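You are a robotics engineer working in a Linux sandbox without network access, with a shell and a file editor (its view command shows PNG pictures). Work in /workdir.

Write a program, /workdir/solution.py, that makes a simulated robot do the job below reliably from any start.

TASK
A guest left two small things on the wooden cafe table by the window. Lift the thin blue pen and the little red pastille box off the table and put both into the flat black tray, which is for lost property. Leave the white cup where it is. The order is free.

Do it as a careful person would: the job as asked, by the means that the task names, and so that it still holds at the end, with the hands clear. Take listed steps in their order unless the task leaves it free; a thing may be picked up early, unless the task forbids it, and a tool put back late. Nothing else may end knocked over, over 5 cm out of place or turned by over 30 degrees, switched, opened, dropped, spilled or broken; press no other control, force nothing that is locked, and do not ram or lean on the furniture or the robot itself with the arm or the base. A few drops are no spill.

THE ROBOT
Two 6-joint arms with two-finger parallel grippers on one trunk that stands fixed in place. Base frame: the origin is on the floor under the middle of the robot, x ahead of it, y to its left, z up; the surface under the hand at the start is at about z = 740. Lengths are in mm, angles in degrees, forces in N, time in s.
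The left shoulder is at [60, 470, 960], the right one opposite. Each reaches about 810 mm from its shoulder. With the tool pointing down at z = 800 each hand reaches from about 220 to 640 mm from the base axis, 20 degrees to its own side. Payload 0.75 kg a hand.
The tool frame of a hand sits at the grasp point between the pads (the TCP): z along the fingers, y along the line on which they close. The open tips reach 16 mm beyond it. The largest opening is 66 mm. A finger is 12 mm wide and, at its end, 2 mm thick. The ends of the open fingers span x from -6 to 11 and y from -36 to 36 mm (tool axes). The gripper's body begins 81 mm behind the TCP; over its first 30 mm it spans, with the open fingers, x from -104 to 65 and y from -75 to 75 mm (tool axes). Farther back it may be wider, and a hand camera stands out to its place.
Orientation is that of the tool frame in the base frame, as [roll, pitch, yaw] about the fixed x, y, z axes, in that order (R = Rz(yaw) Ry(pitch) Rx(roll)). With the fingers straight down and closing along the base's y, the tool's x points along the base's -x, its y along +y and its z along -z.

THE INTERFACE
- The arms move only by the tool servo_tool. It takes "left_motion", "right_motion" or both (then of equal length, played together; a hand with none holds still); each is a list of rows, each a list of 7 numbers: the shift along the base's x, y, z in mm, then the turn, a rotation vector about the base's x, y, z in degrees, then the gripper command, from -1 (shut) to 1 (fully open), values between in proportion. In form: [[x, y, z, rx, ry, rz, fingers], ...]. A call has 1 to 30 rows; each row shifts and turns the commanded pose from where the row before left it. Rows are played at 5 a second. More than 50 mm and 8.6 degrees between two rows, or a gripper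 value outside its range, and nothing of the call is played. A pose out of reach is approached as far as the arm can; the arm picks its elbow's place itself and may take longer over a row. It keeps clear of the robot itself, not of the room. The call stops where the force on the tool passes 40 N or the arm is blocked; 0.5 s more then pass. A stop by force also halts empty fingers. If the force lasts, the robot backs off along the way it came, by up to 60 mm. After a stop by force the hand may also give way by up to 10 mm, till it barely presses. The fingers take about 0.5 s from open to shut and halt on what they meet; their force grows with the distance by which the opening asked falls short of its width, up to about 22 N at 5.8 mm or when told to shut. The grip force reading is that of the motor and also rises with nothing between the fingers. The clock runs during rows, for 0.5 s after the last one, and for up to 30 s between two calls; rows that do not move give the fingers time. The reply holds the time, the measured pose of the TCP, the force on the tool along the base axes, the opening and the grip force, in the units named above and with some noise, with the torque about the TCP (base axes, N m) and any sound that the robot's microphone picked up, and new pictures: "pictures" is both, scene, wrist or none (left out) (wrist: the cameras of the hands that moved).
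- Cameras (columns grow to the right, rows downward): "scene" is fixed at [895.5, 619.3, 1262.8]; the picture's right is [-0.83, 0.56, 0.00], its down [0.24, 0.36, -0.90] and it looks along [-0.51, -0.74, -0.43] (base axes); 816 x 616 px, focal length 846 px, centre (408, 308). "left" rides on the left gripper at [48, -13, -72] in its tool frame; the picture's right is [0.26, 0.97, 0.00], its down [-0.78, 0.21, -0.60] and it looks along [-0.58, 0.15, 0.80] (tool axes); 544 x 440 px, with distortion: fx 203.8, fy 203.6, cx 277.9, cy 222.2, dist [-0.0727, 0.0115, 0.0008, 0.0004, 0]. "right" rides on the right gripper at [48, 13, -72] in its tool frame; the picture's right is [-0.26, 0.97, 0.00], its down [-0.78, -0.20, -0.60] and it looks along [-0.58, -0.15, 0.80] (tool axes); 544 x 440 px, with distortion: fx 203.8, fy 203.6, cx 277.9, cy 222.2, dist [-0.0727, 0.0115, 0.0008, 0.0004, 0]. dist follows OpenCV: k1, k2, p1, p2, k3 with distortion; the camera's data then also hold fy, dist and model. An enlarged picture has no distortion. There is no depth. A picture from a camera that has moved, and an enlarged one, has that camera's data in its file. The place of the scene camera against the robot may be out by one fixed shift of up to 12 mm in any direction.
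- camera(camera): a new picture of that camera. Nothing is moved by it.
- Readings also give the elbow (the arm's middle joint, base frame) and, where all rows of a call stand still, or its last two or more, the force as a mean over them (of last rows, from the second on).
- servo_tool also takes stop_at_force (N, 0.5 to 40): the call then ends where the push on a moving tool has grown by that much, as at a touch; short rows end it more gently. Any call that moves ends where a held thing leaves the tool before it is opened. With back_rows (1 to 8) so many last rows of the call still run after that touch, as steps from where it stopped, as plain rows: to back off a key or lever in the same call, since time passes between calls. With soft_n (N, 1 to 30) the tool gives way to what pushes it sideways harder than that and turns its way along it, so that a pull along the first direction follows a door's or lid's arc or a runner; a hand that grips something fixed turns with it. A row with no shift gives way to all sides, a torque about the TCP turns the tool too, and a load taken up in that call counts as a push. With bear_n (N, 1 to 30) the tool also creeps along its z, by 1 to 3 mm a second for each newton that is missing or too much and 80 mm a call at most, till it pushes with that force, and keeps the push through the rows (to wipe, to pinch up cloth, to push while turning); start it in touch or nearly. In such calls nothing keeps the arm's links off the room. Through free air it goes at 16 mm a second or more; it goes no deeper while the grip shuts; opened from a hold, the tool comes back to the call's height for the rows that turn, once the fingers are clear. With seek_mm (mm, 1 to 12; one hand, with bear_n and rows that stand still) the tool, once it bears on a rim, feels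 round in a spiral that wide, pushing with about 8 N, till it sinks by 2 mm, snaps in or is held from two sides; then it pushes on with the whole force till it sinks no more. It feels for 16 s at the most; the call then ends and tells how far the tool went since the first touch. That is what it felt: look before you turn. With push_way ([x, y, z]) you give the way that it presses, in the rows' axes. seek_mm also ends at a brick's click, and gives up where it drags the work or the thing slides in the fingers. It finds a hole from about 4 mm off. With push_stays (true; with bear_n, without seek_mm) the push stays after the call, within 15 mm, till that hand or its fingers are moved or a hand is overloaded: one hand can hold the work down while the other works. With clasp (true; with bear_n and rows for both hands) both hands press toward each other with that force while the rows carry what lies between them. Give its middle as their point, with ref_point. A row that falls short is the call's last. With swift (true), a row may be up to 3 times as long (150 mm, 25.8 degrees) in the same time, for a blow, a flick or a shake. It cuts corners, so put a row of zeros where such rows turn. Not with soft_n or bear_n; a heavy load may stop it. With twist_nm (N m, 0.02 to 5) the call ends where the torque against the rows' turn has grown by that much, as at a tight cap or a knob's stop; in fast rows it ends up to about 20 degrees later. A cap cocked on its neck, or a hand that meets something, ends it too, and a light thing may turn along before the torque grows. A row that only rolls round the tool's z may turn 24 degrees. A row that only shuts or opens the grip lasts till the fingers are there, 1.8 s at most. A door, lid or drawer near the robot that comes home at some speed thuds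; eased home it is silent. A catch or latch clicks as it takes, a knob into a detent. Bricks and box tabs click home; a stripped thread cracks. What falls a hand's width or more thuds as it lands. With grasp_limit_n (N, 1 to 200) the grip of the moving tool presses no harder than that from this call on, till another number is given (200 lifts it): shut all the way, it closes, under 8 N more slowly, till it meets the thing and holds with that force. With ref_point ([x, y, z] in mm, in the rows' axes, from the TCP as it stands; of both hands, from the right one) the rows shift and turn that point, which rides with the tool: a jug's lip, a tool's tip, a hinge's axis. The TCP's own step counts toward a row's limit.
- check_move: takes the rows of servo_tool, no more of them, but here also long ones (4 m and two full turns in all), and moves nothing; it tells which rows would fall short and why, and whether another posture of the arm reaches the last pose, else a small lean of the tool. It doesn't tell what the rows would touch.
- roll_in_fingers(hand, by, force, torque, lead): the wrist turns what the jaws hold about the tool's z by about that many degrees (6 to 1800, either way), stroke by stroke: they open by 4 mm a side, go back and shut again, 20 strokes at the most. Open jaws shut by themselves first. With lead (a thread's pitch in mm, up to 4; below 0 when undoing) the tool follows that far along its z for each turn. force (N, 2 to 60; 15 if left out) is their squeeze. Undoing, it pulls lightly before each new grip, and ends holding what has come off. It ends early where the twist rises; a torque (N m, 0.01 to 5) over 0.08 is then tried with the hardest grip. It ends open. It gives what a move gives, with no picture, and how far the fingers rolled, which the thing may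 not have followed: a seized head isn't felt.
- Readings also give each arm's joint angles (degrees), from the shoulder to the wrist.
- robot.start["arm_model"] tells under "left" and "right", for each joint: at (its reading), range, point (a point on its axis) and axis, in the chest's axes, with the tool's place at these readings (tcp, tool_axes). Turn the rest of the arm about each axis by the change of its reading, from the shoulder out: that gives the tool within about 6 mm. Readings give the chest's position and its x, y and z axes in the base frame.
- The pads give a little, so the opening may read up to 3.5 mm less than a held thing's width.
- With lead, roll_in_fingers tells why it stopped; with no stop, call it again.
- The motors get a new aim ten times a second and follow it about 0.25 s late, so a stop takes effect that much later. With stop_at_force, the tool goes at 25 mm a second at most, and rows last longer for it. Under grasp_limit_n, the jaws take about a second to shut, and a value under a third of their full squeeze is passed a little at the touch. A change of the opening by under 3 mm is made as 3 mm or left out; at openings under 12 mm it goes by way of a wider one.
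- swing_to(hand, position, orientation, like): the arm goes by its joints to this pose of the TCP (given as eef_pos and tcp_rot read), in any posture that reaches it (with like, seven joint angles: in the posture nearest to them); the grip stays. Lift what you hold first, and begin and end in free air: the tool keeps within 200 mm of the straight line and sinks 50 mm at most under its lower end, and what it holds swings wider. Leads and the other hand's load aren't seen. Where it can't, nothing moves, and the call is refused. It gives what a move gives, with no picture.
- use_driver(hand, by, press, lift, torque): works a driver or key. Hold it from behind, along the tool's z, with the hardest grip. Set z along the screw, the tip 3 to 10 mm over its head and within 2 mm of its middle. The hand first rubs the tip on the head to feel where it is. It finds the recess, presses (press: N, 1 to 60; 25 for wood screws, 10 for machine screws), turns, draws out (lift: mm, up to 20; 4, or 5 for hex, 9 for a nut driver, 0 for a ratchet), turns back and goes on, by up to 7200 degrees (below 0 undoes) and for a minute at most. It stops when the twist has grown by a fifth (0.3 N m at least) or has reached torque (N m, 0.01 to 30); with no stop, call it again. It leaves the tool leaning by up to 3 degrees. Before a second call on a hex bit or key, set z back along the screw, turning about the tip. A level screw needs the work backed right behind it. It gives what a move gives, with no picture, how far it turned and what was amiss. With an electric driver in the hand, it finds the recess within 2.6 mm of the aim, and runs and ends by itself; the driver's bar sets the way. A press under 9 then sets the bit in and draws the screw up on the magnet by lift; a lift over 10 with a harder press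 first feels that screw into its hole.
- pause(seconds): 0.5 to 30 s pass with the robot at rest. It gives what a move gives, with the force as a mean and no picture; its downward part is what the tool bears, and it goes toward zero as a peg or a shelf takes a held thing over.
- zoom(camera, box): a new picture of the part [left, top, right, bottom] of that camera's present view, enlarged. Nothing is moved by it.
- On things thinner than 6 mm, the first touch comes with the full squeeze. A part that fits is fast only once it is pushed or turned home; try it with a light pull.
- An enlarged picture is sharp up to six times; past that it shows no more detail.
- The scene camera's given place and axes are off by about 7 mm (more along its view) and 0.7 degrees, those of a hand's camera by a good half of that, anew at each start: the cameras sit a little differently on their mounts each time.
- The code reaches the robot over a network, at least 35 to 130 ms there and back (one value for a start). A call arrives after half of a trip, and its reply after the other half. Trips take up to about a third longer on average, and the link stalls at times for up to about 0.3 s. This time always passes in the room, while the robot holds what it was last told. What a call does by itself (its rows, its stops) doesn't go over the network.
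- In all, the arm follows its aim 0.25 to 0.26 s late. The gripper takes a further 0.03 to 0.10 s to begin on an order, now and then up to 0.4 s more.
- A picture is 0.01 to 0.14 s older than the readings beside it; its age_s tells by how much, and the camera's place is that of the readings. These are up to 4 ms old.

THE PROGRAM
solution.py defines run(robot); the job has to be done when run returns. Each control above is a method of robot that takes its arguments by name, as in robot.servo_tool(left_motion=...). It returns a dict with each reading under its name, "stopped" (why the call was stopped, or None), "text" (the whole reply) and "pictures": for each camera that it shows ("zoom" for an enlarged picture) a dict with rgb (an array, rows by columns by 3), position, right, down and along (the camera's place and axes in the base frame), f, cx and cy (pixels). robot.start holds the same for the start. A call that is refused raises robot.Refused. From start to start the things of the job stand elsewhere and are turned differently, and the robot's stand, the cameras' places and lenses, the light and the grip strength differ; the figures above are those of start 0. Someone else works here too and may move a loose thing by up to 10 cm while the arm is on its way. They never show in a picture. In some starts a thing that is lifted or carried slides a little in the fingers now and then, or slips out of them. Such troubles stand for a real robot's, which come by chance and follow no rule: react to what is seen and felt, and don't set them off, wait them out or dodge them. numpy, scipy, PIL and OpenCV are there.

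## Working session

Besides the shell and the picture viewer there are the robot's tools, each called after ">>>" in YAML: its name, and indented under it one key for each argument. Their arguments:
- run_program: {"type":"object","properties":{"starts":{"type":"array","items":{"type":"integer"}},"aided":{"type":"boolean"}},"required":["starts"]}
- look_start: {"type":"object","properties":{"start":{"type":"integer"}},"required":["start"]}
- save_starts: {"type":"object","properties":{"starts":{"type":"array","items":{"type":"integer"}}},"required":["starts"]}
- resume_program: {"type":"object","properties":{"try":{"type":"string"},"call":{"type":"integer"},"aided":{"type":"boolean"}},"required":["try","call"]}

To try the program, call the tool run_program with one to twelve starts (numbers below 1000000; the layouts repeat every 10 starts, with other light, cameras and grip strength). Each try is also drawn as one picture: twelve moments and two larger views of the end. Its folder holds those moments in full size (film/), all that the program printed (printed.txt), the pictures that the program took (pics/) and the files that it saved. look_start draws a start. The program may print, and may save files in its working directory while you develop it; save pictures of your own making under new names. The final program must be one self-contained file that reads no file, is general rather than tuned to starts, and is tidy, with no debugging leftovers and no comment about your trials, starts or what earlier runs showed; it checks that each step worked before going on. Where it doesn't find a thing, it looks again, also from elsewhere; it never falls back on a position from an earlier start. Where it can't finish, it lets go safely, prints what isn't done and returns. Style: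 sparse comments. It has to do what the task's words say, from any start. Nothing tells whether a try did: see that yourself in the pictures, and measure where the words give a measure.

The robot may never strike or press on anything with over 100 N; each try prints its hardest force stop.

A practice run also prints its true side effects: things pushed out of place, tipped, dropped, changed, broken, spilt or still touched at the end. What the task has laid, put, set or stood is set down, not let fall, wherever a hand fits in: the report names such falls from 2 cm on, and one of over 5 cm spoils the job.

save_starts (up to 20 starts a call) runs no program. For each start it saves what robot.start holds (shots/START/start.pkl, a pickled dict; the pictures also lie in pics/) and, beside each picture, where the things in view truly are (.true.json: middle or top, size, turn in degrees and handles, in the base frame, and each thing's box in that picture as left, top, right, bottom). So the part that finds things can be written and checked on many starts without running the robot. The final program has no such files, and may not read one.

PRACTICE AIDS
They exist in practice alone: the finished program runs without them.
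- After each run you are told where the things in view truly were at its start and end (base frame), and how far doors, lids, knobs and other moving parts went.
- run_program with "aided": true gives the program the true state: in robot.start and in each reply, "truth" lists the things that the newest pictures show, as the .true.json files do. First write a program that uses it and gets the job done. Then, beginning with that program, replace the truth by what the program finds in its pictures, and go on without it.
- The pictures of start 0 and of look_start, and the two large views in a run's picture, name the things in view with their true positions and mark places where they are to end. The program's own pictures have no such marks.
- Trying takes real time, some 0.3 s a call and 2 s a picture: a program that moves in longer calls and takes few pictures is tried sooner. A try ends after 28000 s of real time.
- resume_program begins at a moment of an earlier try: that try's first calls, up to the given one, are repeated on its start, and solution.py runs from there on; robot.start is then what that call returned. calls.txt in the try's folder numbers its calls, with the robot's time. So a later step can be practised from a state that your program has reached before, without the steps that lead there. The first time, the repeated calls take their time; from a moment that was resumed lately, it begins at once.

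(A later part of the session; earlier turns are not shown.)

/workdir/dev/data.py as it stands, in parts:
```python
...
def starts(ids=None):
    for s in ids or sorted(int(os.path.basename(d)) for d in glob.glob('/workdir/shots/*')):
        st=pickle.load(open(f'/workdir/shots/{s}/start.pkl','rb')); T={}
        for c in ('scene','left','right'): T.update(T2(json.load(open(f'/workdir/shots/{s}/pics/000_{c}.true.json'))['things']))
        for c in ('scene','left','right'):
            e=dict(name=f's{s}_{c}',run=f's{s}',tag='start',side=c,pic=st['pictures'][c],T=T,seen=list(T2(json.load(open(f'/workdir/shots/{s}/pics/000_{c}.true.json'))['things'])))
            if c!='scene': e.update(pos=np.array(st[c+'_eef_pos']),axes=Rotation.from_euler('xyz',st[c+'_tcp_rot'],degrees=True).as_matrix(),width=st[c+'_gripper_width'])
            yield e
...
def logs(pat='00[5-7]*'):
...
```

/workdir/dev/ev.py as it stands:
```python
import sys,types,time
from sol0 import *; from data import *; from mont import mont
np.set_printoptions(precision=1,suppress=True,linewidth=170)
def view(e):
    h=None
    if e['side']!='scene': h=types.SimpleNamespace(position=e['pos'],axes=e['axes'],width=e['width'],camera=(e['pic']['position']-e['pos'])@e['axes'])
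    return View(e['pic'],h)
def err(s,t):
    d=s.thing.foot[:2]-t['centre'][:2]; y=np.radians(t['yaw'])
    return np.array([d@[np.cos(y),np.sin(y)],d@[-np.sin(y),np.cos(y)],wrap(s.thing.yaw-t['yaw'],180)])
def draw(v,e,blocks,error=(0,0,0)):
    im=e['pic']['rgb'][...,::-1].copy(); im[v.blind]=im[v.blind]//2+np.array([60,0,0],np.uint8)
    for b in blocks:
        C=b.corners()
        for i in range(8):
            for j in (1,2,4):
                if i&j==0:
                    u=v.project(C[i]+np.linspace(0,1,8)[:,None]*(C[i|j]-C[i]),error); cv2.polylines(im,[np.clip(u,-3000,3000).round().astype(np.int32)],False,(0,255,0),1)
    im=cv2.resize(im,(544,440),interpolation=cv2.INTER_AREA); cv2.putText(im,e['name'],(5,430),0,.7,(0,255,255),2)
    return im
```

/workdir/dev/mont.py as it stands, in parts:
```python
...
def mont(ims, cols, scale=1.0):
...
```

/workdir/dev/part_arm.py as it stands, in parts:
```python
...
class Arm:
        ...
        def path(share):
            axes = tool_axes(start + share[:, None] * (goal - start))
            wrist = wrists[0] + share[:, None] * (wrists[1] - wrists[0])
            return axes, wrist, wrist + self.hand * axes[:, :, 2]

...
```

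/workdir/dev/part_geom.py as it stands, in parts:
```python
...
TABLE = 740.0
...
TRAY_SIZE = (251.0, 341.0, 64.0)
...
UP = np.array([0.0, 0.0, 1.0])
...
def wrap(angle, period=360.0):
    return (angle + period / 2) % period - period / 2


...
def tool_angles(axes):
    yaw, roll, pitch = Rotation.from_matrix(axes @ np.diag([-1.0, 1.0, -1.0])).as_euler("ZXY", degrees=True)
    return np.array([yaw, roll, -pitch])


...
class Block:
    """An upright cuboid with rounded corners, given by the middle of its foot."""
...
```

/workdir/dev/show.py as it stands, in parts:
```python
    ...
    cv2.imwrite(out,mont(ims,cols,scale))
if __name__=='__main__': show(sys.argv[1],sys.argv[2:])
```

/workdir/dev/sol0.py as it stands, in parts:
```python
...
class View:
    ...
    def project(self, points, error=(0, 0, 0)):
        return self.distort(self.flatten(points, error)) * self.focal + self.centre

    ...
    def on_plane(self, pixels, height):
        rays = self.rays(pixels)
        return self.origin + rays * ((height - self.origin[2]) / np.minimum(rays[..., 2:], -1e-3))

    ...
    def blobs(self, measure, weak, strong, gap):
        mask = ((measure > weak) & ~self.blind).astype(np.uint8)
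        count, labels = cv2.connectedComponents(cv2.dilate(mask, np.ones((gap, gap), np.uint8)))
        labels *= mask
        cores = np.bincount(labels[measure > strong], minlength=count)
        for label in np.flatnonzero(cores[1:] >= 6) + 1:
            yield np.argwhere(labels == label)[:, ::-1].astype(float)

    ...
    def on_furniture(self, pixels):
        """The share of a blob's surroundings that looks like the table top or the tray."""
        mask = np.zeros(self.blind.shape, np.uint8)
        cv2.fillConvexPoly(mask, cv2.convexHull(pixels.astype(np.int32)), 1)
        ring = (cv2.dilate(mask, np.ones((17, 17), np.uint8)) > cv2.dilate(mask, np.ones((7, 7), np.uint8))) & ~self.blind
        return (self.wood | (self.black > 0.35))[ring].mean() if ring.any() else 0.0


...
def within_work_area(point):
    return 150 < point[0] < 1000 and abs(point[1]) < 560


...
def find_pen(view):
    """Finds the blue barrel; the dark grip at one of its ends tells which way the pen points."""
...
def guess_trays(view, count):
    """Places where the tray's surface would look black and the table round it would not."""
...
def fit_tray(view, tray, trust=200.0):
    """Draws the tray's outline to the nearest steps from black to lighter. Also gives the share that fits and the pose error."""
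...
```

>>> run_program:
  starts: [30,31,32,33,34,35,36,37,38,39,26,46]
  aided: true

```text
start 30: the program ran to its end; ended at 169 s after 150 calls; force stops 1, the hardest at 40 N; side effects: p rosehip was dropped, not set down; rosehip pastille box was let fall 8 cm into its place; picture: runs/014_start30/film.png
truly, at the start (base frame, mm): pen middle [328.0, 65.0, 745.0], turned 36.0 degrees; letter tray middle [626.0, 52.0, 772.0], turned 173.0 degrees; rosehip pastille box middle [502.0, -175.0, 777.0], turned 103.0 degrees; espresso cup middle [526.0, -271.0, 768.0], turned -90.0 degrees
truly, at the end (base frame, mm): pen middle [625.0, 116.0, 748.0], turned -155.0 degrees; letter tray middle [624.0, 55.0, 772.0], turned 173.0 degrees; rosehip pastille box middle [441.0, -178.0, 751.0], turned 101.0 degrees; espresso cup middle [526.0, -271.0, 768.0], turned -90.0 degrees
box: it slipped out of the fingers
box: no hand can take it there
box: no hand can take it there
box: no hand can take it there
box: no hand can take it there
box: no hand can take it there
box: no hand can take it there
box: no hand can take it there
box: no hand can take it there
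box: no hand can take it there
box: no hand can take it there
box: no hand can take it there
box: no hand can take it there
box: no hand can take it there
box: no hand can take it there
box: no hand can take it there
box: no hand can take it there
box: no hand can take it there
box: no hand can take it there
box: no hand can take it there
box: no hand can take it there
box: no hand can take it there
box: no hand can take it there
box: no hand can take it there
Not done: the box is not in the tray.

start 31: the program ran to its end; ended at 169 s after 149 calls; force stops 0; side effects: none; picture: runs/014_start31/film.png
truly, at the start (base frame, mm): pen middle [363.0, 272.0, 745.0], turned 19.0 degrees; letter tray middle [687.0, 120.0, 772.0], turned 2.0 degrees; rosehip pastille box middle [313.0, -34.0, 777.0], turned -116.0 degrees; espresso cup middle [470.0, -175.0, 768.0], turned -90.0 degrees
truly, at the end (base frame, mm): pen middle [681.0, 203.0, 749.0], turned 36.0 degrees; letter tray middle [687.0, 120.0, 772.0], turned 2.0 degrees; rosehip pastille box middle [621.0, 243.0, 781.0], turned 20.0 degrees; espresso cup middle [470.0, -175.0, 768.0], turned -90.0 degrees
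The pen and the pastille box are in the tray.

start 32: the program ran to its end; ended at 145 s after 144 calls; force stops 0; side effects: none; picture: runs/014_start32/film.png
truly, at the start (base frame, mm): pen middle [292.0, 250.0, 745.0], turned 37.0 degrees; letter tray middle [548.0, 163.0, 772.0], turned -5.0 degrees; rosehip pastille box middle [357.0, 28.0, 777.0], turned -152.0 degrees; espresso cup middle [470.0, -232.0, 768.0], turned -90.0 degrees
truly, at the end (base frame, mm): pen middle [520.0, 167.0, 748.0], turned -37.0 degrees; letter tray middle [548.0, 163.0, 772.0], turned -5.0 degrees; rosehip pastille box middle [517.0, 90.0, 781.0], turned 143.0 degrees; espresso cup middle [470.0, -232.0, 768.0], turned -90.0 degrees
The pen and the pastille box are in the tray.

start 33: the program ran to its end; ended at 138 s after 125 calls; force stops 1, the hardest at 40 N; side effects: none; picture: runs/014_start33/film.png
truly, at the start (base frame, mm): pen middle [311.0, 179.0, 745.0], turned -110.0 degrees; letter tray middle [619.0, 124.0, 772.0], turned 5.0 degrees; rosehip pastille box middle [421.0, -74.0, 777.0], turned 91.0 degrees; espresso cup middle [426.0, -171.0, 768.0], turned -90.0 degrees
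truly, at the end (base frame, mm): pen middle [598.0, 175.0, 748.0], turned -48.0 degrees; letter tray middle [619.0, 124.0, 772.0], turned 5.0 degrees; rosehip pastille box middle [600.0, 84.0, 781.0], turned 117.0 degrees; espresso cup middle [426.0, -171.0, 768.0], turned -90.0 degrees
The pen and the pastille box are in the tray.

start 34: the program ran to its end; ended at 236 s after 223 calls; force stops 0; side effects: none; picture: runs/014_start34/film.png
truly, at the start (base frame, mm): pen middle [287.0, 145.0, 745.0], turned -77.0 degrees; letter tray middle [628.0, 100.0, 772.0], turned 12.0 degrees; rosehip pastille box middle [333.0, -189.0, 777.0], turned -171.0 degrees; espresso cup middle [520.0, -251.0, 768.0], turned -90.0 degrees
truly, at the end (base frame, mm): pen middle [588.0, 168.0, 748.0], turned -23.0 degrees; letter tray middle [628.0, 100.0, 772.0], turned 12.0 degrees; rosehip pastille box middle [598.0, 98.0, 781.0], turned -38.0 degrees; espresso cup middle [520.0, -251.0, 768.0], turned -90.0 degrees
The pen and the pastille box are in the tray.

start 35: the program ran to its end; ended at 233 s after 196 calls; force stops 0; side effects: none; picture: runs/014_start35/film.png
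truly, at the start (base frame, mm): pen middle [314.0, 168.0, 745.0], turned -6.0 degrees; letter tray middle [706.0, 176.0, 772.0], turned -93.0 degrees; rosehip pastille box middle [469.0, -64.0, 777.0], turned -163.0 degrees; espresso cup middle [520.0, -157.0, 768.0], turned -90.0 degrees
truly, at the end (base frame, mm): pen middle [314.0, 168.0, 745.0], turned -6.0 degrees; letter tray middle [706.0, 176.0, 773.0], turned -93.0 degrees; rosehip pastille box middle [695.0, 234.0, 781.0], turned -7.0 degrees; espresso cup middle [520.0, -157.0, 768.0], turned -90.0 degrees
pen: no hand can take it there
pen: no hand can take it there
pen: no hand can take it there
pen: no hand can take it there
pen: no hand can take it there
pen: no hand can take it there
pen: no hand can take it there
pen: no hand can take it there
pen: no hand can take it there
pen: no hand can take it there
pen: no hand can take it there
pen: no hand can take it there
pen: no hand can take it there
pen: no hand can take it there
pen: no hand can take it there
pen: no hand can take it there
pen: no hand can take it there
pen: no hand can take it there
pen: no hand can take it there
pen: no hand can take it there
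pen: no hand can take it there
pen: no hand can take it there
pen: no hand can take it there
pen: no hand can take it there
Not done: the pen is not in the tray.

start 36: the program ran to its end; ended at 302 s after 230 calls; force stops 0; side effects: none; picture: runs/014_start36/film.png
truly, at the start (base frame, mm): pen middle [266.0, 65.0, 745.0], turned -12.0 degrees; letter tray middle [591.0, 137.0, 772.0], turned -9.0 degrees; rosehip pastille box middle [399.0, -54.0, 777.0], turned -73.0 degrees; espresso cup middle [483.0, -271.0, 768.0], turned -90.0 degrees
truly, at the end (base frame, mm): pen middle [587.0, 242.0, 750.0], turned 146.0 degrees; letter tray middle [589.0, 138.0, 772.0], turned -9.0 degrees; rosehip pastille box middle [571.0, 159.0, 781.0], turned -34.0 degrees; espresso cup middle [483.0, -271.0, 768.0], turned -90.0 degrees
The pen and the pastille box are in the tray.

start 37: the program ran to its end; ended at 163 s after 147 calls; force stops 3, the hardest at 40 N; side effects: none; picture: runs/014_start37/film.png
truly, at the start (base frame, mm): pen middle [292.0, 102.0, 745.0], turned -110.0 degrees; letter tray middle [571.0, 14.0, 772.0], turned 128.0 degrees; rosehip pastille box middle [318.0, -232.0, 777.0], turned 142.0 degrees; espresso cup middle [414.0, -271.0, 768.0], turned -90.0 degrees
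truly, at the end (base frame, mm): pen middle [492.0, -62.0, 750.0], turned -31.0 degrees; letter tray middle [571.0, 14.0, 772.0], turned 129.0 degrees; rosehip pastille box middle [526.0, 1.0, 781.0], turned -141.0 degrees; espresso cup middle [414.0, -271.0, 768.0], turned -90.0 degrees
The pen and the pastille box are in the tray.

start 38: the program ran to its end; ended at 569 s after 290 calls; force stops 0; side effects: none; picture: runs/014_start38/film.png
truly, at the start (base frame, mm): pen middle [358.0, 274.0, 745.0], turned -89.0 degrees; letter tray middle [720.0, 224.0, 772.0], turned 149.0 degrees; rosehip pastille box middle [320.0, -49.0, 777.0], turned 176.0 degrees; espresso cup middle [547.0, -121.0, 768.0], turned -90.0 degrees
truly, at the end (base frame, mm): pen middle [358.0, 274.0, 745.0], turned -89.0 degrees; letter tray middle [720.0, 224.0, 773.0], turned 149.0 degrees; rosehip pastille box middle [637.0, 164.0, 781.0], turned 139.0 degrees; espresso cup middle [547.0, -121.0, 768.0], turned -90.0 degrees
Not done: the pen is not in the tray.

start 39: the program ran to its end; ended at 142 s after 133 calls; force stops 0; side effects: none; picture: runs/014_start39/film.png
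truly, at the start (base frame, mm): pen middle [281.0, 57.0, 745.0], turned -127.0 degrees; letter tray middle [571.0, 34.0, 772.0], turned 162.0 degrees; rosehip pastille box middle [401.0, -215.0, 777.0], turned -177.0 degrees; espresso cup middle [471.0, -271.0, 768.0], turned -90.0 degrees
truly, at the end (base frame, mm): pen middle [606.0, 84.0, 749.0], turned 2.0 degrees; letter tray middle [570.0, 35.0, 772.0], turned 162.0 degrees; rosehip pastille box middle [512.0, -36.0, 781.0], turned -100.0 degrees; espresso cup middle [471.0, -271.0, 768.0], turned -90.0 degrees
The pen and the pastille box are in the tray.

start 26: the program ran to its end; ended at 146 s after 139 calls; force stops 0; side effects: none; picture: runs/014_start26/film.png
truly, at the start (base frame, mm): pen middle [266.0, 65.0, 745.0], turned -12.0 degrees; letter tray middle [591.0, 137.0, 772.0], turned -10.0 degrees; rosehip pastille box middle [399.0, -54.0, 777.0], turned -73.0 degrees; espresso cup middle [483.0, -271.0, 768.0], turned -90.0 degrees
truly, at the end (base frame, mm): pen middle [579.0, 160.0, 749.0], turned 117.0 degrees; letter tray middle [591.0, 137.0, 772.0], turned -10.0 degrees; rosehip pastille box middle [632.0, 220.0, 781.0], turned -18.0 degrees; espresso cup middle [483.0, -271.0, 768.0], turned -90.0 degrees
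The pen and the pastille box are in the tray.

start 46: the program ran to its end; ended at 173 s after 155 calls; force stops 0; side effects: none; picture: runs/014_start46/film.png
truly, at the start (base frame, mm): pen middle [266.0, 65.0, 745.0], turned -12.0 degrees; letter tray middle [591.0, 137.0, 772.0], turned -10.0 degrees; rosehip pastille box middle [399.0, -54.0, 777.0], turned -73.0 degrees; espresso cup middle [483.0, -271.0, 768.0], turned -90.0 degrees
truly, at the end (base frame, mm): pen middle [596.0, 170.0, 749.0], turned 130.0 degrees; letter tray middle [591.0, 137.0, 772.0], turned -10.0 degrees; rosehip pastille box middle [587.0, 70.0, 781.0], turned -50.0 degrees; espresso cup middle [483.0, -271.0, 768.0], turned -90.0 degrees
The pen and the pastille box are in the tray.
```

```bash
cd /workdir/runs; for s in 30 35 38; do echo "== $s"; cat 014_start$s/dbg.txt | uniq | head -50; done
```

```text
== 30
tray [636.4  59.3 740. ] 173.80226078627373
pen left [324.6  82.  740. ] 215 20.0 3.6 (142.0, 11.0, 10.0) False
  line [-31.2  -6.8  82.8] 0.3 True
  line [-5.4 -2.6  0.7] 0.2 True
  at [ 1.5  3.7 -0.8] True
  width 8.9
  spot [642.6 116.2 743.5] [ -0.  -57.2   3.5] [ 24.5 -24.   20. ] 2.8
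STOP [636.2 119.9 862.8] 8.9 stopped in row 6 (left hand): the force on the tool passed its limit at 40 N (the readings are from after the 
  down [ 1.4 -2.3 -0.3]
in_tray pen 54 0.05
box right [ 489.3 -169.2  740. ] 102 0.0 4.0 (48.0, 22.0, 75.0) True
  line [13.6  9.3 56.9] -0.4 True
  line [-0.9  1.  -2.8] 0.5 True
  at [ 0.8 -2.   2.6] False
  width 21.3
STOP [ 500.  -169.2  912.6] 4.9 stopped in row 8 (right hand): the held thing left the tool; the commanded pose is now the measured one
in_tray pen 53 0.05
in_tray pen 52 0.05
== 35
tray [787.7 179.4 740. ] 86.58791188527925
box right [450.6 -74.2 740. ] 19 10.0 4.2 (48.0, 22.0, 75.0) True
  line [-27.    1.5  63.9] 1.1 True
  line [-1.1 -2.9 -1.4] 2.4 True
  at [0.7 0.3 2.1] False
  width 21.4
  spot [450. -50. 740.] [-249.1  323.4    0. ] [108.4   0.   10. ] 0.2
  down [  1.7   0.9 -12.8]
box left [447.5 -54.4 740. ] 290 35.0 3.4 (48.0, 22.0, 75.0) False
  line [-46.5  15.   42.1] -2.4 True
  line [-3.6 -5.9 -0.4] 3.5 True
  line [ 4.8 -0.8  0.6] -0.7 True
  width 21.4
  spot [701.9 227.  743.5] [42.4 88.5  3.5] [-6.8  0.  35. ] 2.1
  down [  0.5  -1.8 -13.2]
in_tray box 57 0.5
in_tray box 42 0.05
in_tray box 43 0.08
in_tray box 43 0.05
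== 38
tray [722.4 213.7 740. ] 148.43869081427886
pen left [370.9 275.4 740. ] 95 35.0 6.6 (142.0, 11.0, 10.0) False
pen left [364.7 275.4 740. ] 95 35.0 6.7 (142.0, 11.0, 10.0) False
pen left [364.5 274.8 740. ] 95 35.0 6.7 (142.0, 11.0, 10.0) False
pen left [364.3 275.  740. ] 95 35.0 6.7 (142.0, 11.0, 10.0) False
pen left [364.4 275.  740. ] 95 35.0 6.7 (142.0, 11.0, 10.0) False
pen left [364.5 275.4 740. ] 95 35.0 6.7 (142.0, 11.0, 10.0) False
pen left [364.5 274.8 740. ] 95 35.0 6.7 (142.0, 11.0, 10.0) False
pen left [364.3 275.4 740. ] 95 35.0 6.7 (142.0, 11.0, 10.0) False
box left [333.  -29.7 740. ] 347 25.0 1.3 (48.0, 22.0, 75.0) False
  line [-6.9 41.8 58. ] -13.2 True
  line [ 2.9 -2.3 -0.9] 1.1 True
  at [ 0.6 -2.4  1.3] True
  width 21.7
  spot [639.9 160.6 743.5] [42.4 88.5  3.5] [-36.2   0.   25. ] 0.6
  down [ 1.2 -1.1 -0.2]
in_tray box 56 0.05
in_tray box 63 0.05
pen left [365.  274.4 740. ] 95 40.0 9.1 (142.0, 11.0, 10.0) False
pen left [365.1 275.6 740. ] 95 40.0 9.1 (142.0, 11.0, 10.0) False
pen left [364.6 275.3 740. ] 95 40.0 9.1 (142.0, 11.0, 10.0) False
pen left [364.6 275.4 740. ] 95 40.0 9.1 (142.0, 11.0, 10.0) False
pen left [364.5 275.1 740. ] 95 40.0 9.1 (142.0, 11.0, 10.0) False
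pen left [364.6 275.4 740. ] 95 40.0 9.1 (142.0, 11.0, 10.0) False
pen left [364.6 275.5 740. ] 95 40.0 9.1 (142.0, 11.0, 10.0) False
pen left [363.8 275.3 740. ] 95 40.0 9.1 (142.0, 11.0, 10.0) False
in_tray box 57 0.05
pen left [364.8 273.8 740. ] 95 40.0 9.1 (142.0, 11.0, 10.0) False
pen left [364.6 275.3 740. ] 95 40.0 9.1 (142.0, 11.0, 10.0) False
pen left [364.5 275.5 740. ] 95 40.0 9.1 (142.0, 11.0, 10.0) False
pen left [364.7 275.6 740. ] 95 40.0 9.1 (142.0, 11.0, 10.0) False
pen left [364.4 275.1 740. ] 95 40.0 9.1 (142.0, 11.0, 10.0) False
pen left [364.8 275.5 740. ] 95 40.0 9.1 (142.0, 11.0, 10.0) False
pen left [364.4 275.5 740. ] 95 40.0 9.1 (142.0, 11.0, 10.0) False
pen left [364.7 275.6 740. ] 95 40.0 9.1 (142.0, 11.0, 10.0) False
in_tray box 60 0.08
```

View /workdir/runs/014_start30/film.png

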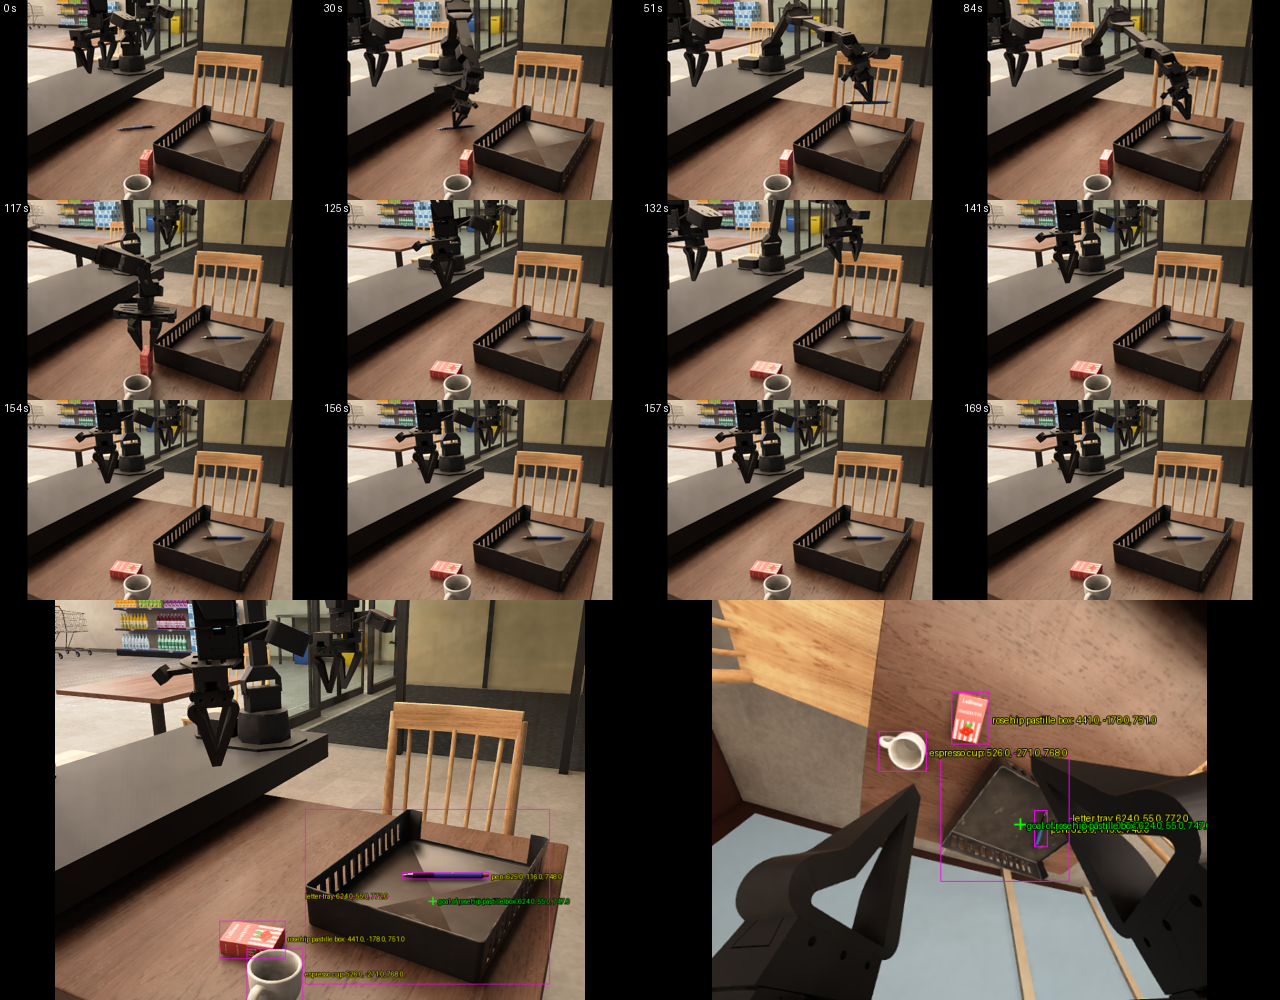

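```bash
cd /workdir/dev && python3 - <<'E'
from ev import *
L=list(logs('014_start35')); e=[e for e in L if e['side']=='scene'][0]
v=view(e); t=e['T']['tray']; print(e['pic']['position'],e['pic']['f'],t)
tr=Block(e['tray'][0],e['tray'][1],TRAY_SIZE); tt=Block(np.r_[t['centre'][:2],TABLE],t['yaw'],TRAY_SIZE)
ims=[draw(v,e,[tr]),draw(v,e,[tt])]
for g in guess_trays(v,4):
    for flip in (0,180):
        f=fit_tray(v,replace(g,yaw=g.yaw+flip)); print(g.foot,g.yaw+flip,'->',f[0].foot,round(f[0].yaw,1),round(f[1],2),f[2])
for flip in (0,180):
    f=fit_tray(v,replace(tt,yaw=tt.yaw+flip)); print('true',f[0].foot,round(f[0].yaw,1),round(f[1],2),f[2])
L=list(logs('014_start38'))
for e in [e for e in L if e['side']!='scene'][:4]:
    v=view(e); s=find_pen(v); print(e['name'],e['pos'],tool_angles(e['axes']),s); ims.append(draw(v,e,[s.thing] if s else []))
cv2.imwrite('m1.png',mont(ims,3,1))
E
```

```text
[1191.9 -315.7 1187.9] 774.6 {'name': 'letter tray', 'centre': [706.0, 176.0, 772.0], 'size': [255.0, 345.0, 65.0], 'yaw': -93.0, 'tilt': 0, 'foot_top_z': [740.0, 805.0]}
[724. 172. 740.] 90.0 -> [733.7 182.7 740. ] 86.7 0.75 [0.2 0.  3.9]
[724. 172. 740.] 270.0 -> [701.  184.2 740. ] 266.6 0.79 [0.1 0.  5.6]
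[660. 220. 740.] 170.0 -> [673.7 232.6 740. ] 176.9 0.37 [ 0.7 -0.4  1.1]
[660. 220. 740.] 350.0 -> [636.8 241.3 740. ] 356.4 0.25 [ 0.2  0.5 10.5]
[772. 172. 740.] 100.0 -> [787.9 179.4 740. ] 86.7 0.89 [0.2 0.1 4.2]
[772. 172. 740.] 280.0 -> [701.4 184.2 740. ] 266.6 0.79 [ 0.1 -0.   5.7]
[756. 220. 740.] 20.0 -> [736.1 231.3 740. ] 24.2 0.15 [-0.  -0.  -1.2]
[756. 220. 740.] 200.0 -> [711.7 234.7 740. ] 188.4 0.18 [0.2 0.2 6.3]
true [701.3 184.3 740. ] -93.4 0.79 [ 0.1 -0.   5.7]
true [704.8 184.2 740. ] 86.5 0.67 [0.2 0.  4. ]
14s38_1_pen_line_up [375.9 209.1 866.2] [94.7  0.2 36.1] None
14s38_3__look_at [ 355.9  282.4 1018.9] [-31.8  -0.7  -3.3] Sighting(thing=Block(foot=array([364.7, 275.4, 740. ]), yaw=np.float64(-84.95048988178709), size=(142.0, 11.0, 10.0), radius=0.0), doubt=np.float64(19.262764540367552), whole=True, on_wood=np.float32(0.95))
14s38_5_pen_line_up [368.4 210.1 875.3] [94.8  0.2 37.6] None
14s38_7__look_at [ 348.4  282.9 1012.7] [-32.   -0.1  -2.1] Sighting(thing=Block(foot=array([364.5, 274.8, 740. ]), yaw=np.float64(-84.95359246465993), size=(142.0, 11.0, 10.0), radius=0.0), doubt=np.float64(18.9837672178724), whole=True, on_wood=np.float32(0.9499152))
```

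View /workdir/dev/m1.png

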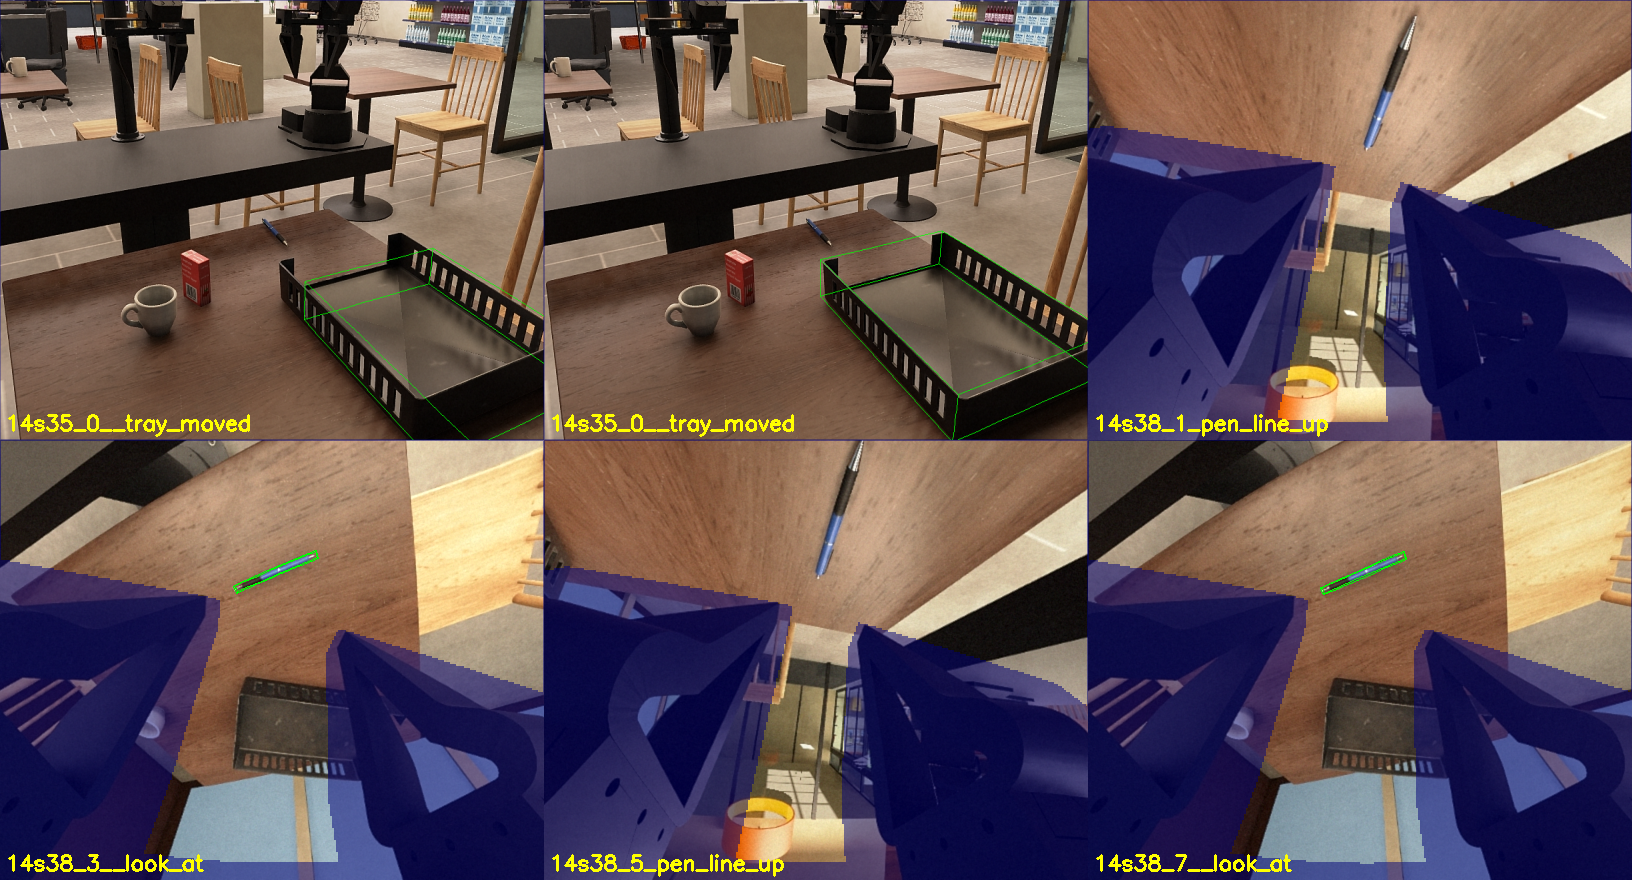

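>>> save_starts:
  starts: [100,101,102,103,104,105,106,107,108,109,110,111,112,113,114,115,116,117,118,119]

```text
shots/100: start.pkl, pics/000_scene.true.json, pics/000_right.true.json, pics/000_left.true.json
shots/101: start.pkl, pics/000_scene.true.json, pics/000_right.true.json, pics/000_left.true.json
shots/102: start.pkl, pics/000_scene.true.json, pics/000_right.true.json, pics/000_left.true.json
shots/103: start.pkl, pics/000_scene.true.json, pics/000_right.true.json, pics/000_left.true.json
shots/104: start.pkl, pics/000_scene.true.json, pics/000_right.true.json, pics/000_left.true.json
shots/105: start.pkl, pics/000_scene.true.json, pics/000_right.true.json, pics/000_left.true.json
shots/106: start.pkl, pics/000_scene.true.json, pics/000_right.true.json, pics/000_left.true.json
shots/107: start.pkl, pics/000_scene.true.json, pics/000_right.true.json, pics/000_left.true.json
shots/108: start.pkl, pics/000_scene.true.json, pics/000_right.true.json, pics/000_left.true.json
shots/109: start.pkl, pics/000_scene.true.json, pics/000_right.true.json, pics/000_left.true.json
shots/110: start.pkl, pics/000_scene.true.json, pics/000_right.true.json, pics/000_left.true.json
shots/111: start.pkl, pics/000_scene.true.json, pics/000_right.true.json, pics/000_left.true.json
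shots/112: start.pkl, pics/000_scene.true.json, pics/000_right.true.json, pics/000_left.true.json
shots/113: start.pkl, pics/000_scene.true.json, pics/000_right.true.json, pics/000_left.true.json
shots/114: start.pkl, pics/000_scene.true.json, pics/000_right.true.json, pics/000_left.true.json
shots/115: start.pkl, pics/000_scene.true.json, pics/000_right.true.json, pics/000_left.true.json
shots/116: start.pkl, pics/000_scene.true.json, pics/000_right.true.json, pics/000_left.true.json
shots/117: start.pkl, pics/000_scene.true.json, pics/000_right.true.json, pics/000_left.true.json
shots/118: start.pkl, pics/000_scene.true.json, pics/000_right.true.json, pics/000_left.true.json
shots/119: start.pkl, pics/000_scene.true.json, pics/000_right.true.json, pics/000_left.true.json
```

>>> save_starts:
  starts: [120,121,122,123,124,125,126,127,128,129,130,131,132,133,134,135,136,137,138,139]

```text
shots/120: start.pkl, pics/000_scene.true.json, pics/000_right.true.json, pics/000_left.true.json
shots/121: start.pkl, pics/000_scene.true.json, pics/000_right.true.json, pics/000_left.true.json
shots/122: start.pkl, pics/000_scene.true.json, pics/000_right.true.json, pics/000_left.true.json
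shots/123: start.pkl, pics/000_scene.true.json, pics/000_right.true.json, pics/000_left.true.json
shots/124: start.pkl, pics/000_scene.true.json, pics/000_right.true.json, pics/000_left.true.json
shots/125: start.pkl, pics/000_scene.true.json, pics/000_right.true.json, pics/000_left.true.json
shots/126: start.pkl, pics/000_scene.true.json, pics/000_right.true.json, pics/000_left.true.json
shots/127: start.pkl, pics/000_scene.true.json, pics/000_right.true.json, pics/000_left.true.json
shots/128: start.pkl, pics/000_scene.true.json, pics/000_right.true.json, pics/000_left.true.json
shots/129: start.pkl, pics/000_scene.true.json, pics/000_right.true.json, pics/000_left.true.json
shots/130: start.pkl, pics/000_scene.true.json, pics/000_right.true.json, pics/000_left.true.json
shots/131: start.pkl, pics/000_scene.true.json, pics/000_right.true.json, pics/000_left.true.json
shots/132: start.pkl, pics/000_scene.true.json, pics/000_right.true.json, pics/000_left.true.json
shots/133: start.pkl, pics/000_scene.true.json, pics/000_right.true.json, pics/000_left.true.json
shots/134: start.pkl, pics/000_scene.true.json, pics/000_right.true.json, pics/000_left.true.json
shots/135: start.pkl, pics/000_scene.true.json, pics/000_right.true.json, pics/000_left.true.json
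shots/136: start.pkl, pics/000_scene.true.json, pics/000_right.true.json, pics/000_left.true.json
shots/137: start.pkl, pics/000_scene.true.json, pics/000_right.true.json, pics/000_left.true.json
shots/138: start.pkl, pics/000_scene.true.json, pics/000_right.true.json, pics/000_left.true.json
shots/139: start.pkl, pics/000_scene.true.json, pics/000_right.true.json, pics/000_left.true.json
```

>>> save_starts:
  starts: [140,141,142,143,144,145,146,147,148,149,30,31,32,33,34,35,36,37,38,39]

```text
shots/140: start.pkl, pics/000_scene.true.json, pics/000_right.true.json, pics/000_left.true.json
shots/141: start.pkl, pics/000_scene.true.json, pics/000_right.true.json, pics/000_left.true.json
shots/142: start.pkl, pics/000_scene.true.json, pics/000_right.true.json, pics/000_left.true.json
shots/143: start.pkl, pics/000_scene.true.json, pics/000_right.true.json, pics/000_left.true.json
shots/144: start.pkl, pics/000_scene.true.json, pics/000_right.true.json, pics/000_left.true.json
shots/145: start.pkl, pics/000_scene.true.json, pics/000_right.true.json, pics/000_left.true.json
shots/146: start.pkl, pics/000_scene.true.json, pics/000_right.true.json, pics/000_left.true.json
shots/147: start.pkl, pics/000_scene.true.json, pics/000_right.true.json, pics/000_left.true.json
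shots/148: start.pkl, pics/000_scene.true.json, pics/000_right.true.json, pics/000_left.true.json
shots/149: start.pkl, pics/000_scene.true.json, pics/000_right.true.json, pics/000_left.true.json
shots/30: start.pkl, pics/000_scene.true.json, pics/000_right.true.json, pics/000_left.true.json
shots/31: start.pkl, pics/000_scene.true.json, pics/000_right.true.json, pics/000_left.true.json
shots/32: start.pkl, pics/000_scene.true.json, pics/000_right.true.json, pics/000_left.true.json
shots/33: start.pkl, pics/000_scene.true.json, pics/000_right.true.json, pics/000_left.true.json
shots/34: start.pkl, pics/000_scene.true.json, pics/000_right.true.json, pics/000_left.true.json
shots/35: start.pkl, pics/000_scene.true.json, pics/000_right.true.json, pics/000_left.true.json
shots/36: start.pkl, pics/000_scene.true.json, pics/000_right.true.json, pics/000_left.true.json
shots/37: start.pkl, pics/000_scene.true.json, pics/000_right.true.json, pics/000_left.true.json
shots/38: start.pkl, pics/000_scene.true.json, pics/000_right.true.json, pics/000_left.true.json
shots/39: start.pkl, pics/000_scene.true.json, pics/000_right.true.json, pics/000_left.true.json
```

```bash
cd /workdir/dev && python3 - <<'E'
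from ev import *
L=list(logs('014_start38'))
for e in [L[1],L[5]]:
    view_=v=view(e); level=745
    for pixels in v.blobs(v.blue,0.04,0.2,9):
        points=v.on_plane(pixels,level); middle=points.mean(0)
        if not within_work_area(middle): continue
        way=np.linalg.svd(points-middle,full_matrices=False)[2][0]
        along,across=(points-middle)@way,(points-middle)@np.cross(UP,way)
        print(e['name'],len(pixels),middle,v.on_furniture(pixels),np.percentile(along,[.3,99.7]),across.std(), v.origin, e['T']['pen']['centre'])
E
for s in 36 37 46 33; do echo "== $s"; cut -c1-150 ../runs/014_start$s/dbg.txt; done
```

```text
14s38_1_pen_line_up 596 [362.4 274.3 745. ] 0.24234234234234234 [-32.1  44.2] 2.7078428840877984 [394.4 128.5 896.6] [358.0, 274.0, 745.0]
14s38_5_pen_line_up 633 [363.1 275.1 745. ] 0.25663716814159293 [-31.6  44.1] 2.7273462570743123 [387.7 128.8 903.6] [358.0, 274.0, 745.0]
== 36
tray [590.  144.3 740. ] 350.74618628432955
pen left [259.1  73.4 740. ] -14 -10.0 1.0 (142.0, 11.0, 10.0) False
pen left [256.1  50.4 740. ] -11 -10.0 1.2 (142.0, 11.0, 10.0) False
pen left [255.2  51.  740. ] -11 -10.0 1.2 (142.0, 11.0, 10.0) False
pen left [254.7  50.2 740. ] 169 20.0 1.3 (142.0, 11.0, 10.0) False
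pen left [255.   50.7 740. ] -11 -10.0 1.3 (142.0, 11.0, 10.0) False
pen left [254.7  50.2 740. ] 169 20.0 1.3 (142.0, 11.0, 10.0) False
pen left [255.   50.9 740. ] -11 -10.0 1.3 (142.0, 11.0, 10.0) False
pen left [254.4  50.3 740. ] 169 20.0 1.3 (142.0, 11.0, 10.0) False
box left [395.2 -55.4 740. ] 283 20.0 3.5 (48.0, 22.0, 75.0) False
  line [-35.5  -8.1  66.7] -3.7 True
  line [ 2.   4.6 -1.8] -0.5 True
  line [-1.2 -2.4 -2. ] 0.1 True
  at [-0.9  1.7  1.3] False
  width 21.4
  spot [580.4 151.1 743.5] [-10.6   5.2   3.5] [-31.6   0.   20. ] 0.0
  down [ 1.9 -1.4 -0.7]
in_tray box 85 0.05
in_tray box 83 0.05
pen left [254.7  49.5 740. ] 169 20.0 2.0 (142.0, 11.0, 10.0) False
pen left [254.7  50.9 740. ] 169 20.0 2.0 (142.0, 11.0, 10.0) False
pen left [254.9  51.1 740. ] 169 20.0 2.0 (142.0, 11.0, 10.0) False
  line [-32.8   4.5  79. ] -0.5 True
pen left [249.4 115.5 740. ] 171 20.0 2.2 (142.0, 11.0, 10.0) False
  line [-23.9   2.9  81.7] -0.2 True
  line [2.1 2.3 0.2] -0.8 True
  at [-1.6  2.1 -1.5] True
  width 8.9
  spot [604.2 231.6 743.5] [-0.  88.5  3.5] [-31.6   0.   20. ] 0.8
  down [ 0.9 -0.5  4.4]
in_tray pen 50 0.05
in_tray pen 50 0.05
in_tray box 83 0.05
== 37
tray [571.    6.5 740. ] 129.9711055030048
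pen left [270.2 103.8 740. ] -106 30.0 4.9 (142.0, 11.0, 10.0) False
  line [-42.5 -24.8  66.2] -3.2 True
  line [ 5.1 -2.8 -0.3] -0.1 True
  width 8.7
  spot [510.  -58.4 743.5] [-10.6  88.5   3.5] [-27.2 -16.   30. ] 2.2
STOP [506.8 -52.5 867.6] 8.7 stopped in row 2 (left hand): the force on the tool passed its limit at 40 N (the readings are from after the 
STOP [501.8 -46.5 871.4] 8.7 stopped in row 3 (left hand): the force on the tool passed its limit at 40 N (the readings are from after the 
  down [ 1.9 -2.4  7.3]
in_tray pen 47 0.5
box right [ 332.6 -222.   740. ] 319 30.0 1.4 (48.0, 22.0, 75.0) False
STOP [500.2 -47.7 914.4] 18.6 stopped in row 4 (left hand): the force on the tool passed its limit at 40 N (the readings are from after the 
  line [-23.    8.4  48.9] -10.8 True
  line [ 9.2 -0.3  0.1] 0.1 True
  line [ 0.6  0.4 -0.7] 0.3 True
  width 21.3
  spot [530.6  14.2 743.5] [31.8 26.   3.5] [43.  0. 30.] 0.4
  down [ 0.8  1.6 -2.4]
in_tray box 81 0.08
in_tray pen 35 0.05
in_tray box 97 0.05
== 46
tray [596.5 117.1 740. ] 351.0406859589811
pen left [251.   48.7 740. ] 169 20.0 1.3 (142.0, 11.0, 10.0) False
  line [-13.2   4.4  78.9] -0.8 True
  line [-2.6  3.6  4. ] -0.8 True
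  at [ 1.4 -2.2 -2.8] True
  width 8.8
  spot [603.8 163.4 743.5] [ 0.  46.8  3.5] [-48.3   0.   20. ] 0.0
  down [ 1.1 -0.7  5.2]
in_tray pen 60 0.05
in_tray box -55 0.95
box left [410.4 -31.2 740. ] 285 30.0 9.8 (48.0, 22.0, 75.0) False
  line [-47.9  29.1  61.1] -5.3 True
  line [ 3.9 -3.7  0.8] 3.4 True
  width 21.3
  spot [589.2  70.9 743.5] [ -0.  -46.8   3.5] [-48.3   0.   30. ] 0.0
  down [ 0.7 -0.3 -6.1]
in_tray box 99 0.15
in_tray pen 61 0.05
in_tray box 99 0.05
== 33
tray [628.1 121.4 740. ] 4.0049238083954135
pen left [328.6 196.  740. ] 249 20.0 0.9 (142.0, 11.0, 10.0) False
pen left [305.3 162.1 740. ] -107 20.0 0.9 (142.0, 11.0, 10.0) False
  line [-16.4  -0.2  70.3] -0.7 True
  line [ 8.1 -2.3  5.6] -0.7 True
  line [ 0.4 -1.3 -0. ] 0.1 True
STOP [312.  179.4 763.3] 40.6 stopped in row 1 (left hand): the force on the tool passed its limit at 40 N (the readings are from after the 
  at [-1.1  5.2 -5.7] True
  width 8.8
  spot [613.5 177.7 743.5] [-10.6  57.2   3.5] [-46.5   0.   20. ] 0.0
  down [ 1.5 -1.2  2.5]
in_tray pen 55 0.5
box left [424.1 -76.9 740. ] 269 35.0 1.4 (48.0, 22.0, 75.0) False
  line [-36.6   2.5  51.4] -2.1 True
  line [ 2.1 -0.6  0.6] -0.4 True
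  at [0.2 1.9 4.1] False
  width 21.7
  spot [609.5  83.6 743.5] [-21.2 -36.4   3.5] [-61.5   0.   35. ] 0.2
  down [ 3.  -2.7 30.5]
in_tray box 84 0.5
in_tray pen 18 0.05
in_tray box 75 0.09
```

```bash
cd /workdir/dev && cat > t_tray.py <<'E'
from ev import *
from multiprocessing import Pool
def job(s):
    e=[e for e in starts([s]) if e['side']=='scene'][0]
    v=view(e); t=e['T']['tray']; t0=time.time()
    seeds=[replace(tray,yaw=tray.yaw+flip) for tray in guess_trays(v,4) for flip in (0,180)]
    fits=[fit_tray(v,g) for g in seeds]
    R=[(f[1],np.hypot(*(f[0].foot[:2]-t['centre'][:2])),wrap(f[0].yaw-t['yaw'])) for f in fits]
    good=max([r for r in R if r[1]<30 and abs(r[2])<5] or [(-1,0,0)]); bad=max([r for r in R if not(r[1]<30 and abs(wrap(r[2],180))<5)] or [(-1,0,0)])
    return s,np.array(good),np.array(bad),time.time()-t0
if __name__=='__main__':
    ids=sorted(int(os.path.basename(d)) for d in glob.glob('/workdir/shots/*'))
    with Pool(2) as p: R=p.map(job,ids)
    np.set_printoptions(precision=2)
    R.sort(key=lambda r:r[1][0]-r[2][0])
    for r in R[:12]: print(*r[:3])
    g=np.array([r[1] for r in R]); print('share',np.percentile(g[:,0],[0,5,25,50]),'err',np.percentile(g[:,1],[50,90,100]),'time',np.mean([r[3] for r in R]))
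E
OMP_NUM_THREADS=1 python3 t_tray.py
```

```text
129 [-1  0  0] [ 0.94 31.74  1.5 ]
118 [-1  0  0] [ 0.86 30.88  0.95]
103 [-1  0  0] [ 0.67 33.68 -0.27]
134 [-1  0  0] [  0.49 143.86 179.58]
35 [ 0.77  8.59 -0.23] [  0.9   81.84 179.6 ]
138 [ 0.83 26.37  1.71] [   0.79   31.93 -179.38]
38 [ 0.79 10.59 -0.56] [  0.75  37.73 178.61]
146 [ 0.93 18.16 -0.09] [  0.84 127.35 179.92]
135 [ 0.89 12.18  0.83] [   0.8    97.22 -178.62]
121 [ 0.87  8.47 -0.97] [  0.76 128.68 179.86]
124 [ 0.92 14.44 -0.91] [  0.8  122.98 179.68]
122 [ 0.88 12.79 -0.55] [  0.76 106.27 179.86]
share [-1.    0.6   0.83  0.92] err [12.42 22.8  27.48] time 0.5450537413358688
```

```bash
cd /workdir/dev && python3 - <<'E'
from ev import *
ims=[]
for run,ks in (('014_start38',(1,3)),('014_start36',(1,2,3,4))):
    L=list(logs(run)); W=[e for e in L if e['side']!='scene']
    for e in W[:3]:
        v=view(e); im=e['pic']['rgb'][...,::-1].copy(); im[v.wood]=im[v.wood]//2+np.array([0,90,0],np.uint8); cv2.putText(im,e['name'],(5,430),0,.7,(0,255,255),2); ims.append(im)
        px=v.project(np.array(e['T']['pen']['centre'])+[25,25,0]).astype(int); r,g,b=cv2.blur(e['pic']['rgb'],(7,7))[min(max(px[1],0),439),px[0]].astype(float); print(e['name'],r,g,b,np.log((r+8)/(g+8)),np.log((g+8)/(b+8)),find_pen(v) is not None)
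cv2.imwrite('m1.png',mont(ims,3,.9))
E
```

```text
14s38_1_pen_line_up 184.0 143.0 112.0 0.24021553521285727 0.2297880940328783 False
14s38_3__look_at 150.0 108.0 80.0 0.3090048419206021 0.27625337662815813 True
14s38_5_pen_line_up 167.0 129.0 101.0 0.24480504809538922 0.22863304359898123 False
14s36_1__look_at 154.0 111.0 84.0 0.30847284212085474 0.25733491606248904 True
14s36_3_pen_line_up 133.0 93.0 66.0 0.33363937353690876 0.3110554236370897 False
14s36_5__look_at 144.0 102.0 73.0 0.32340015505386016 0.3060312111199775 True
```

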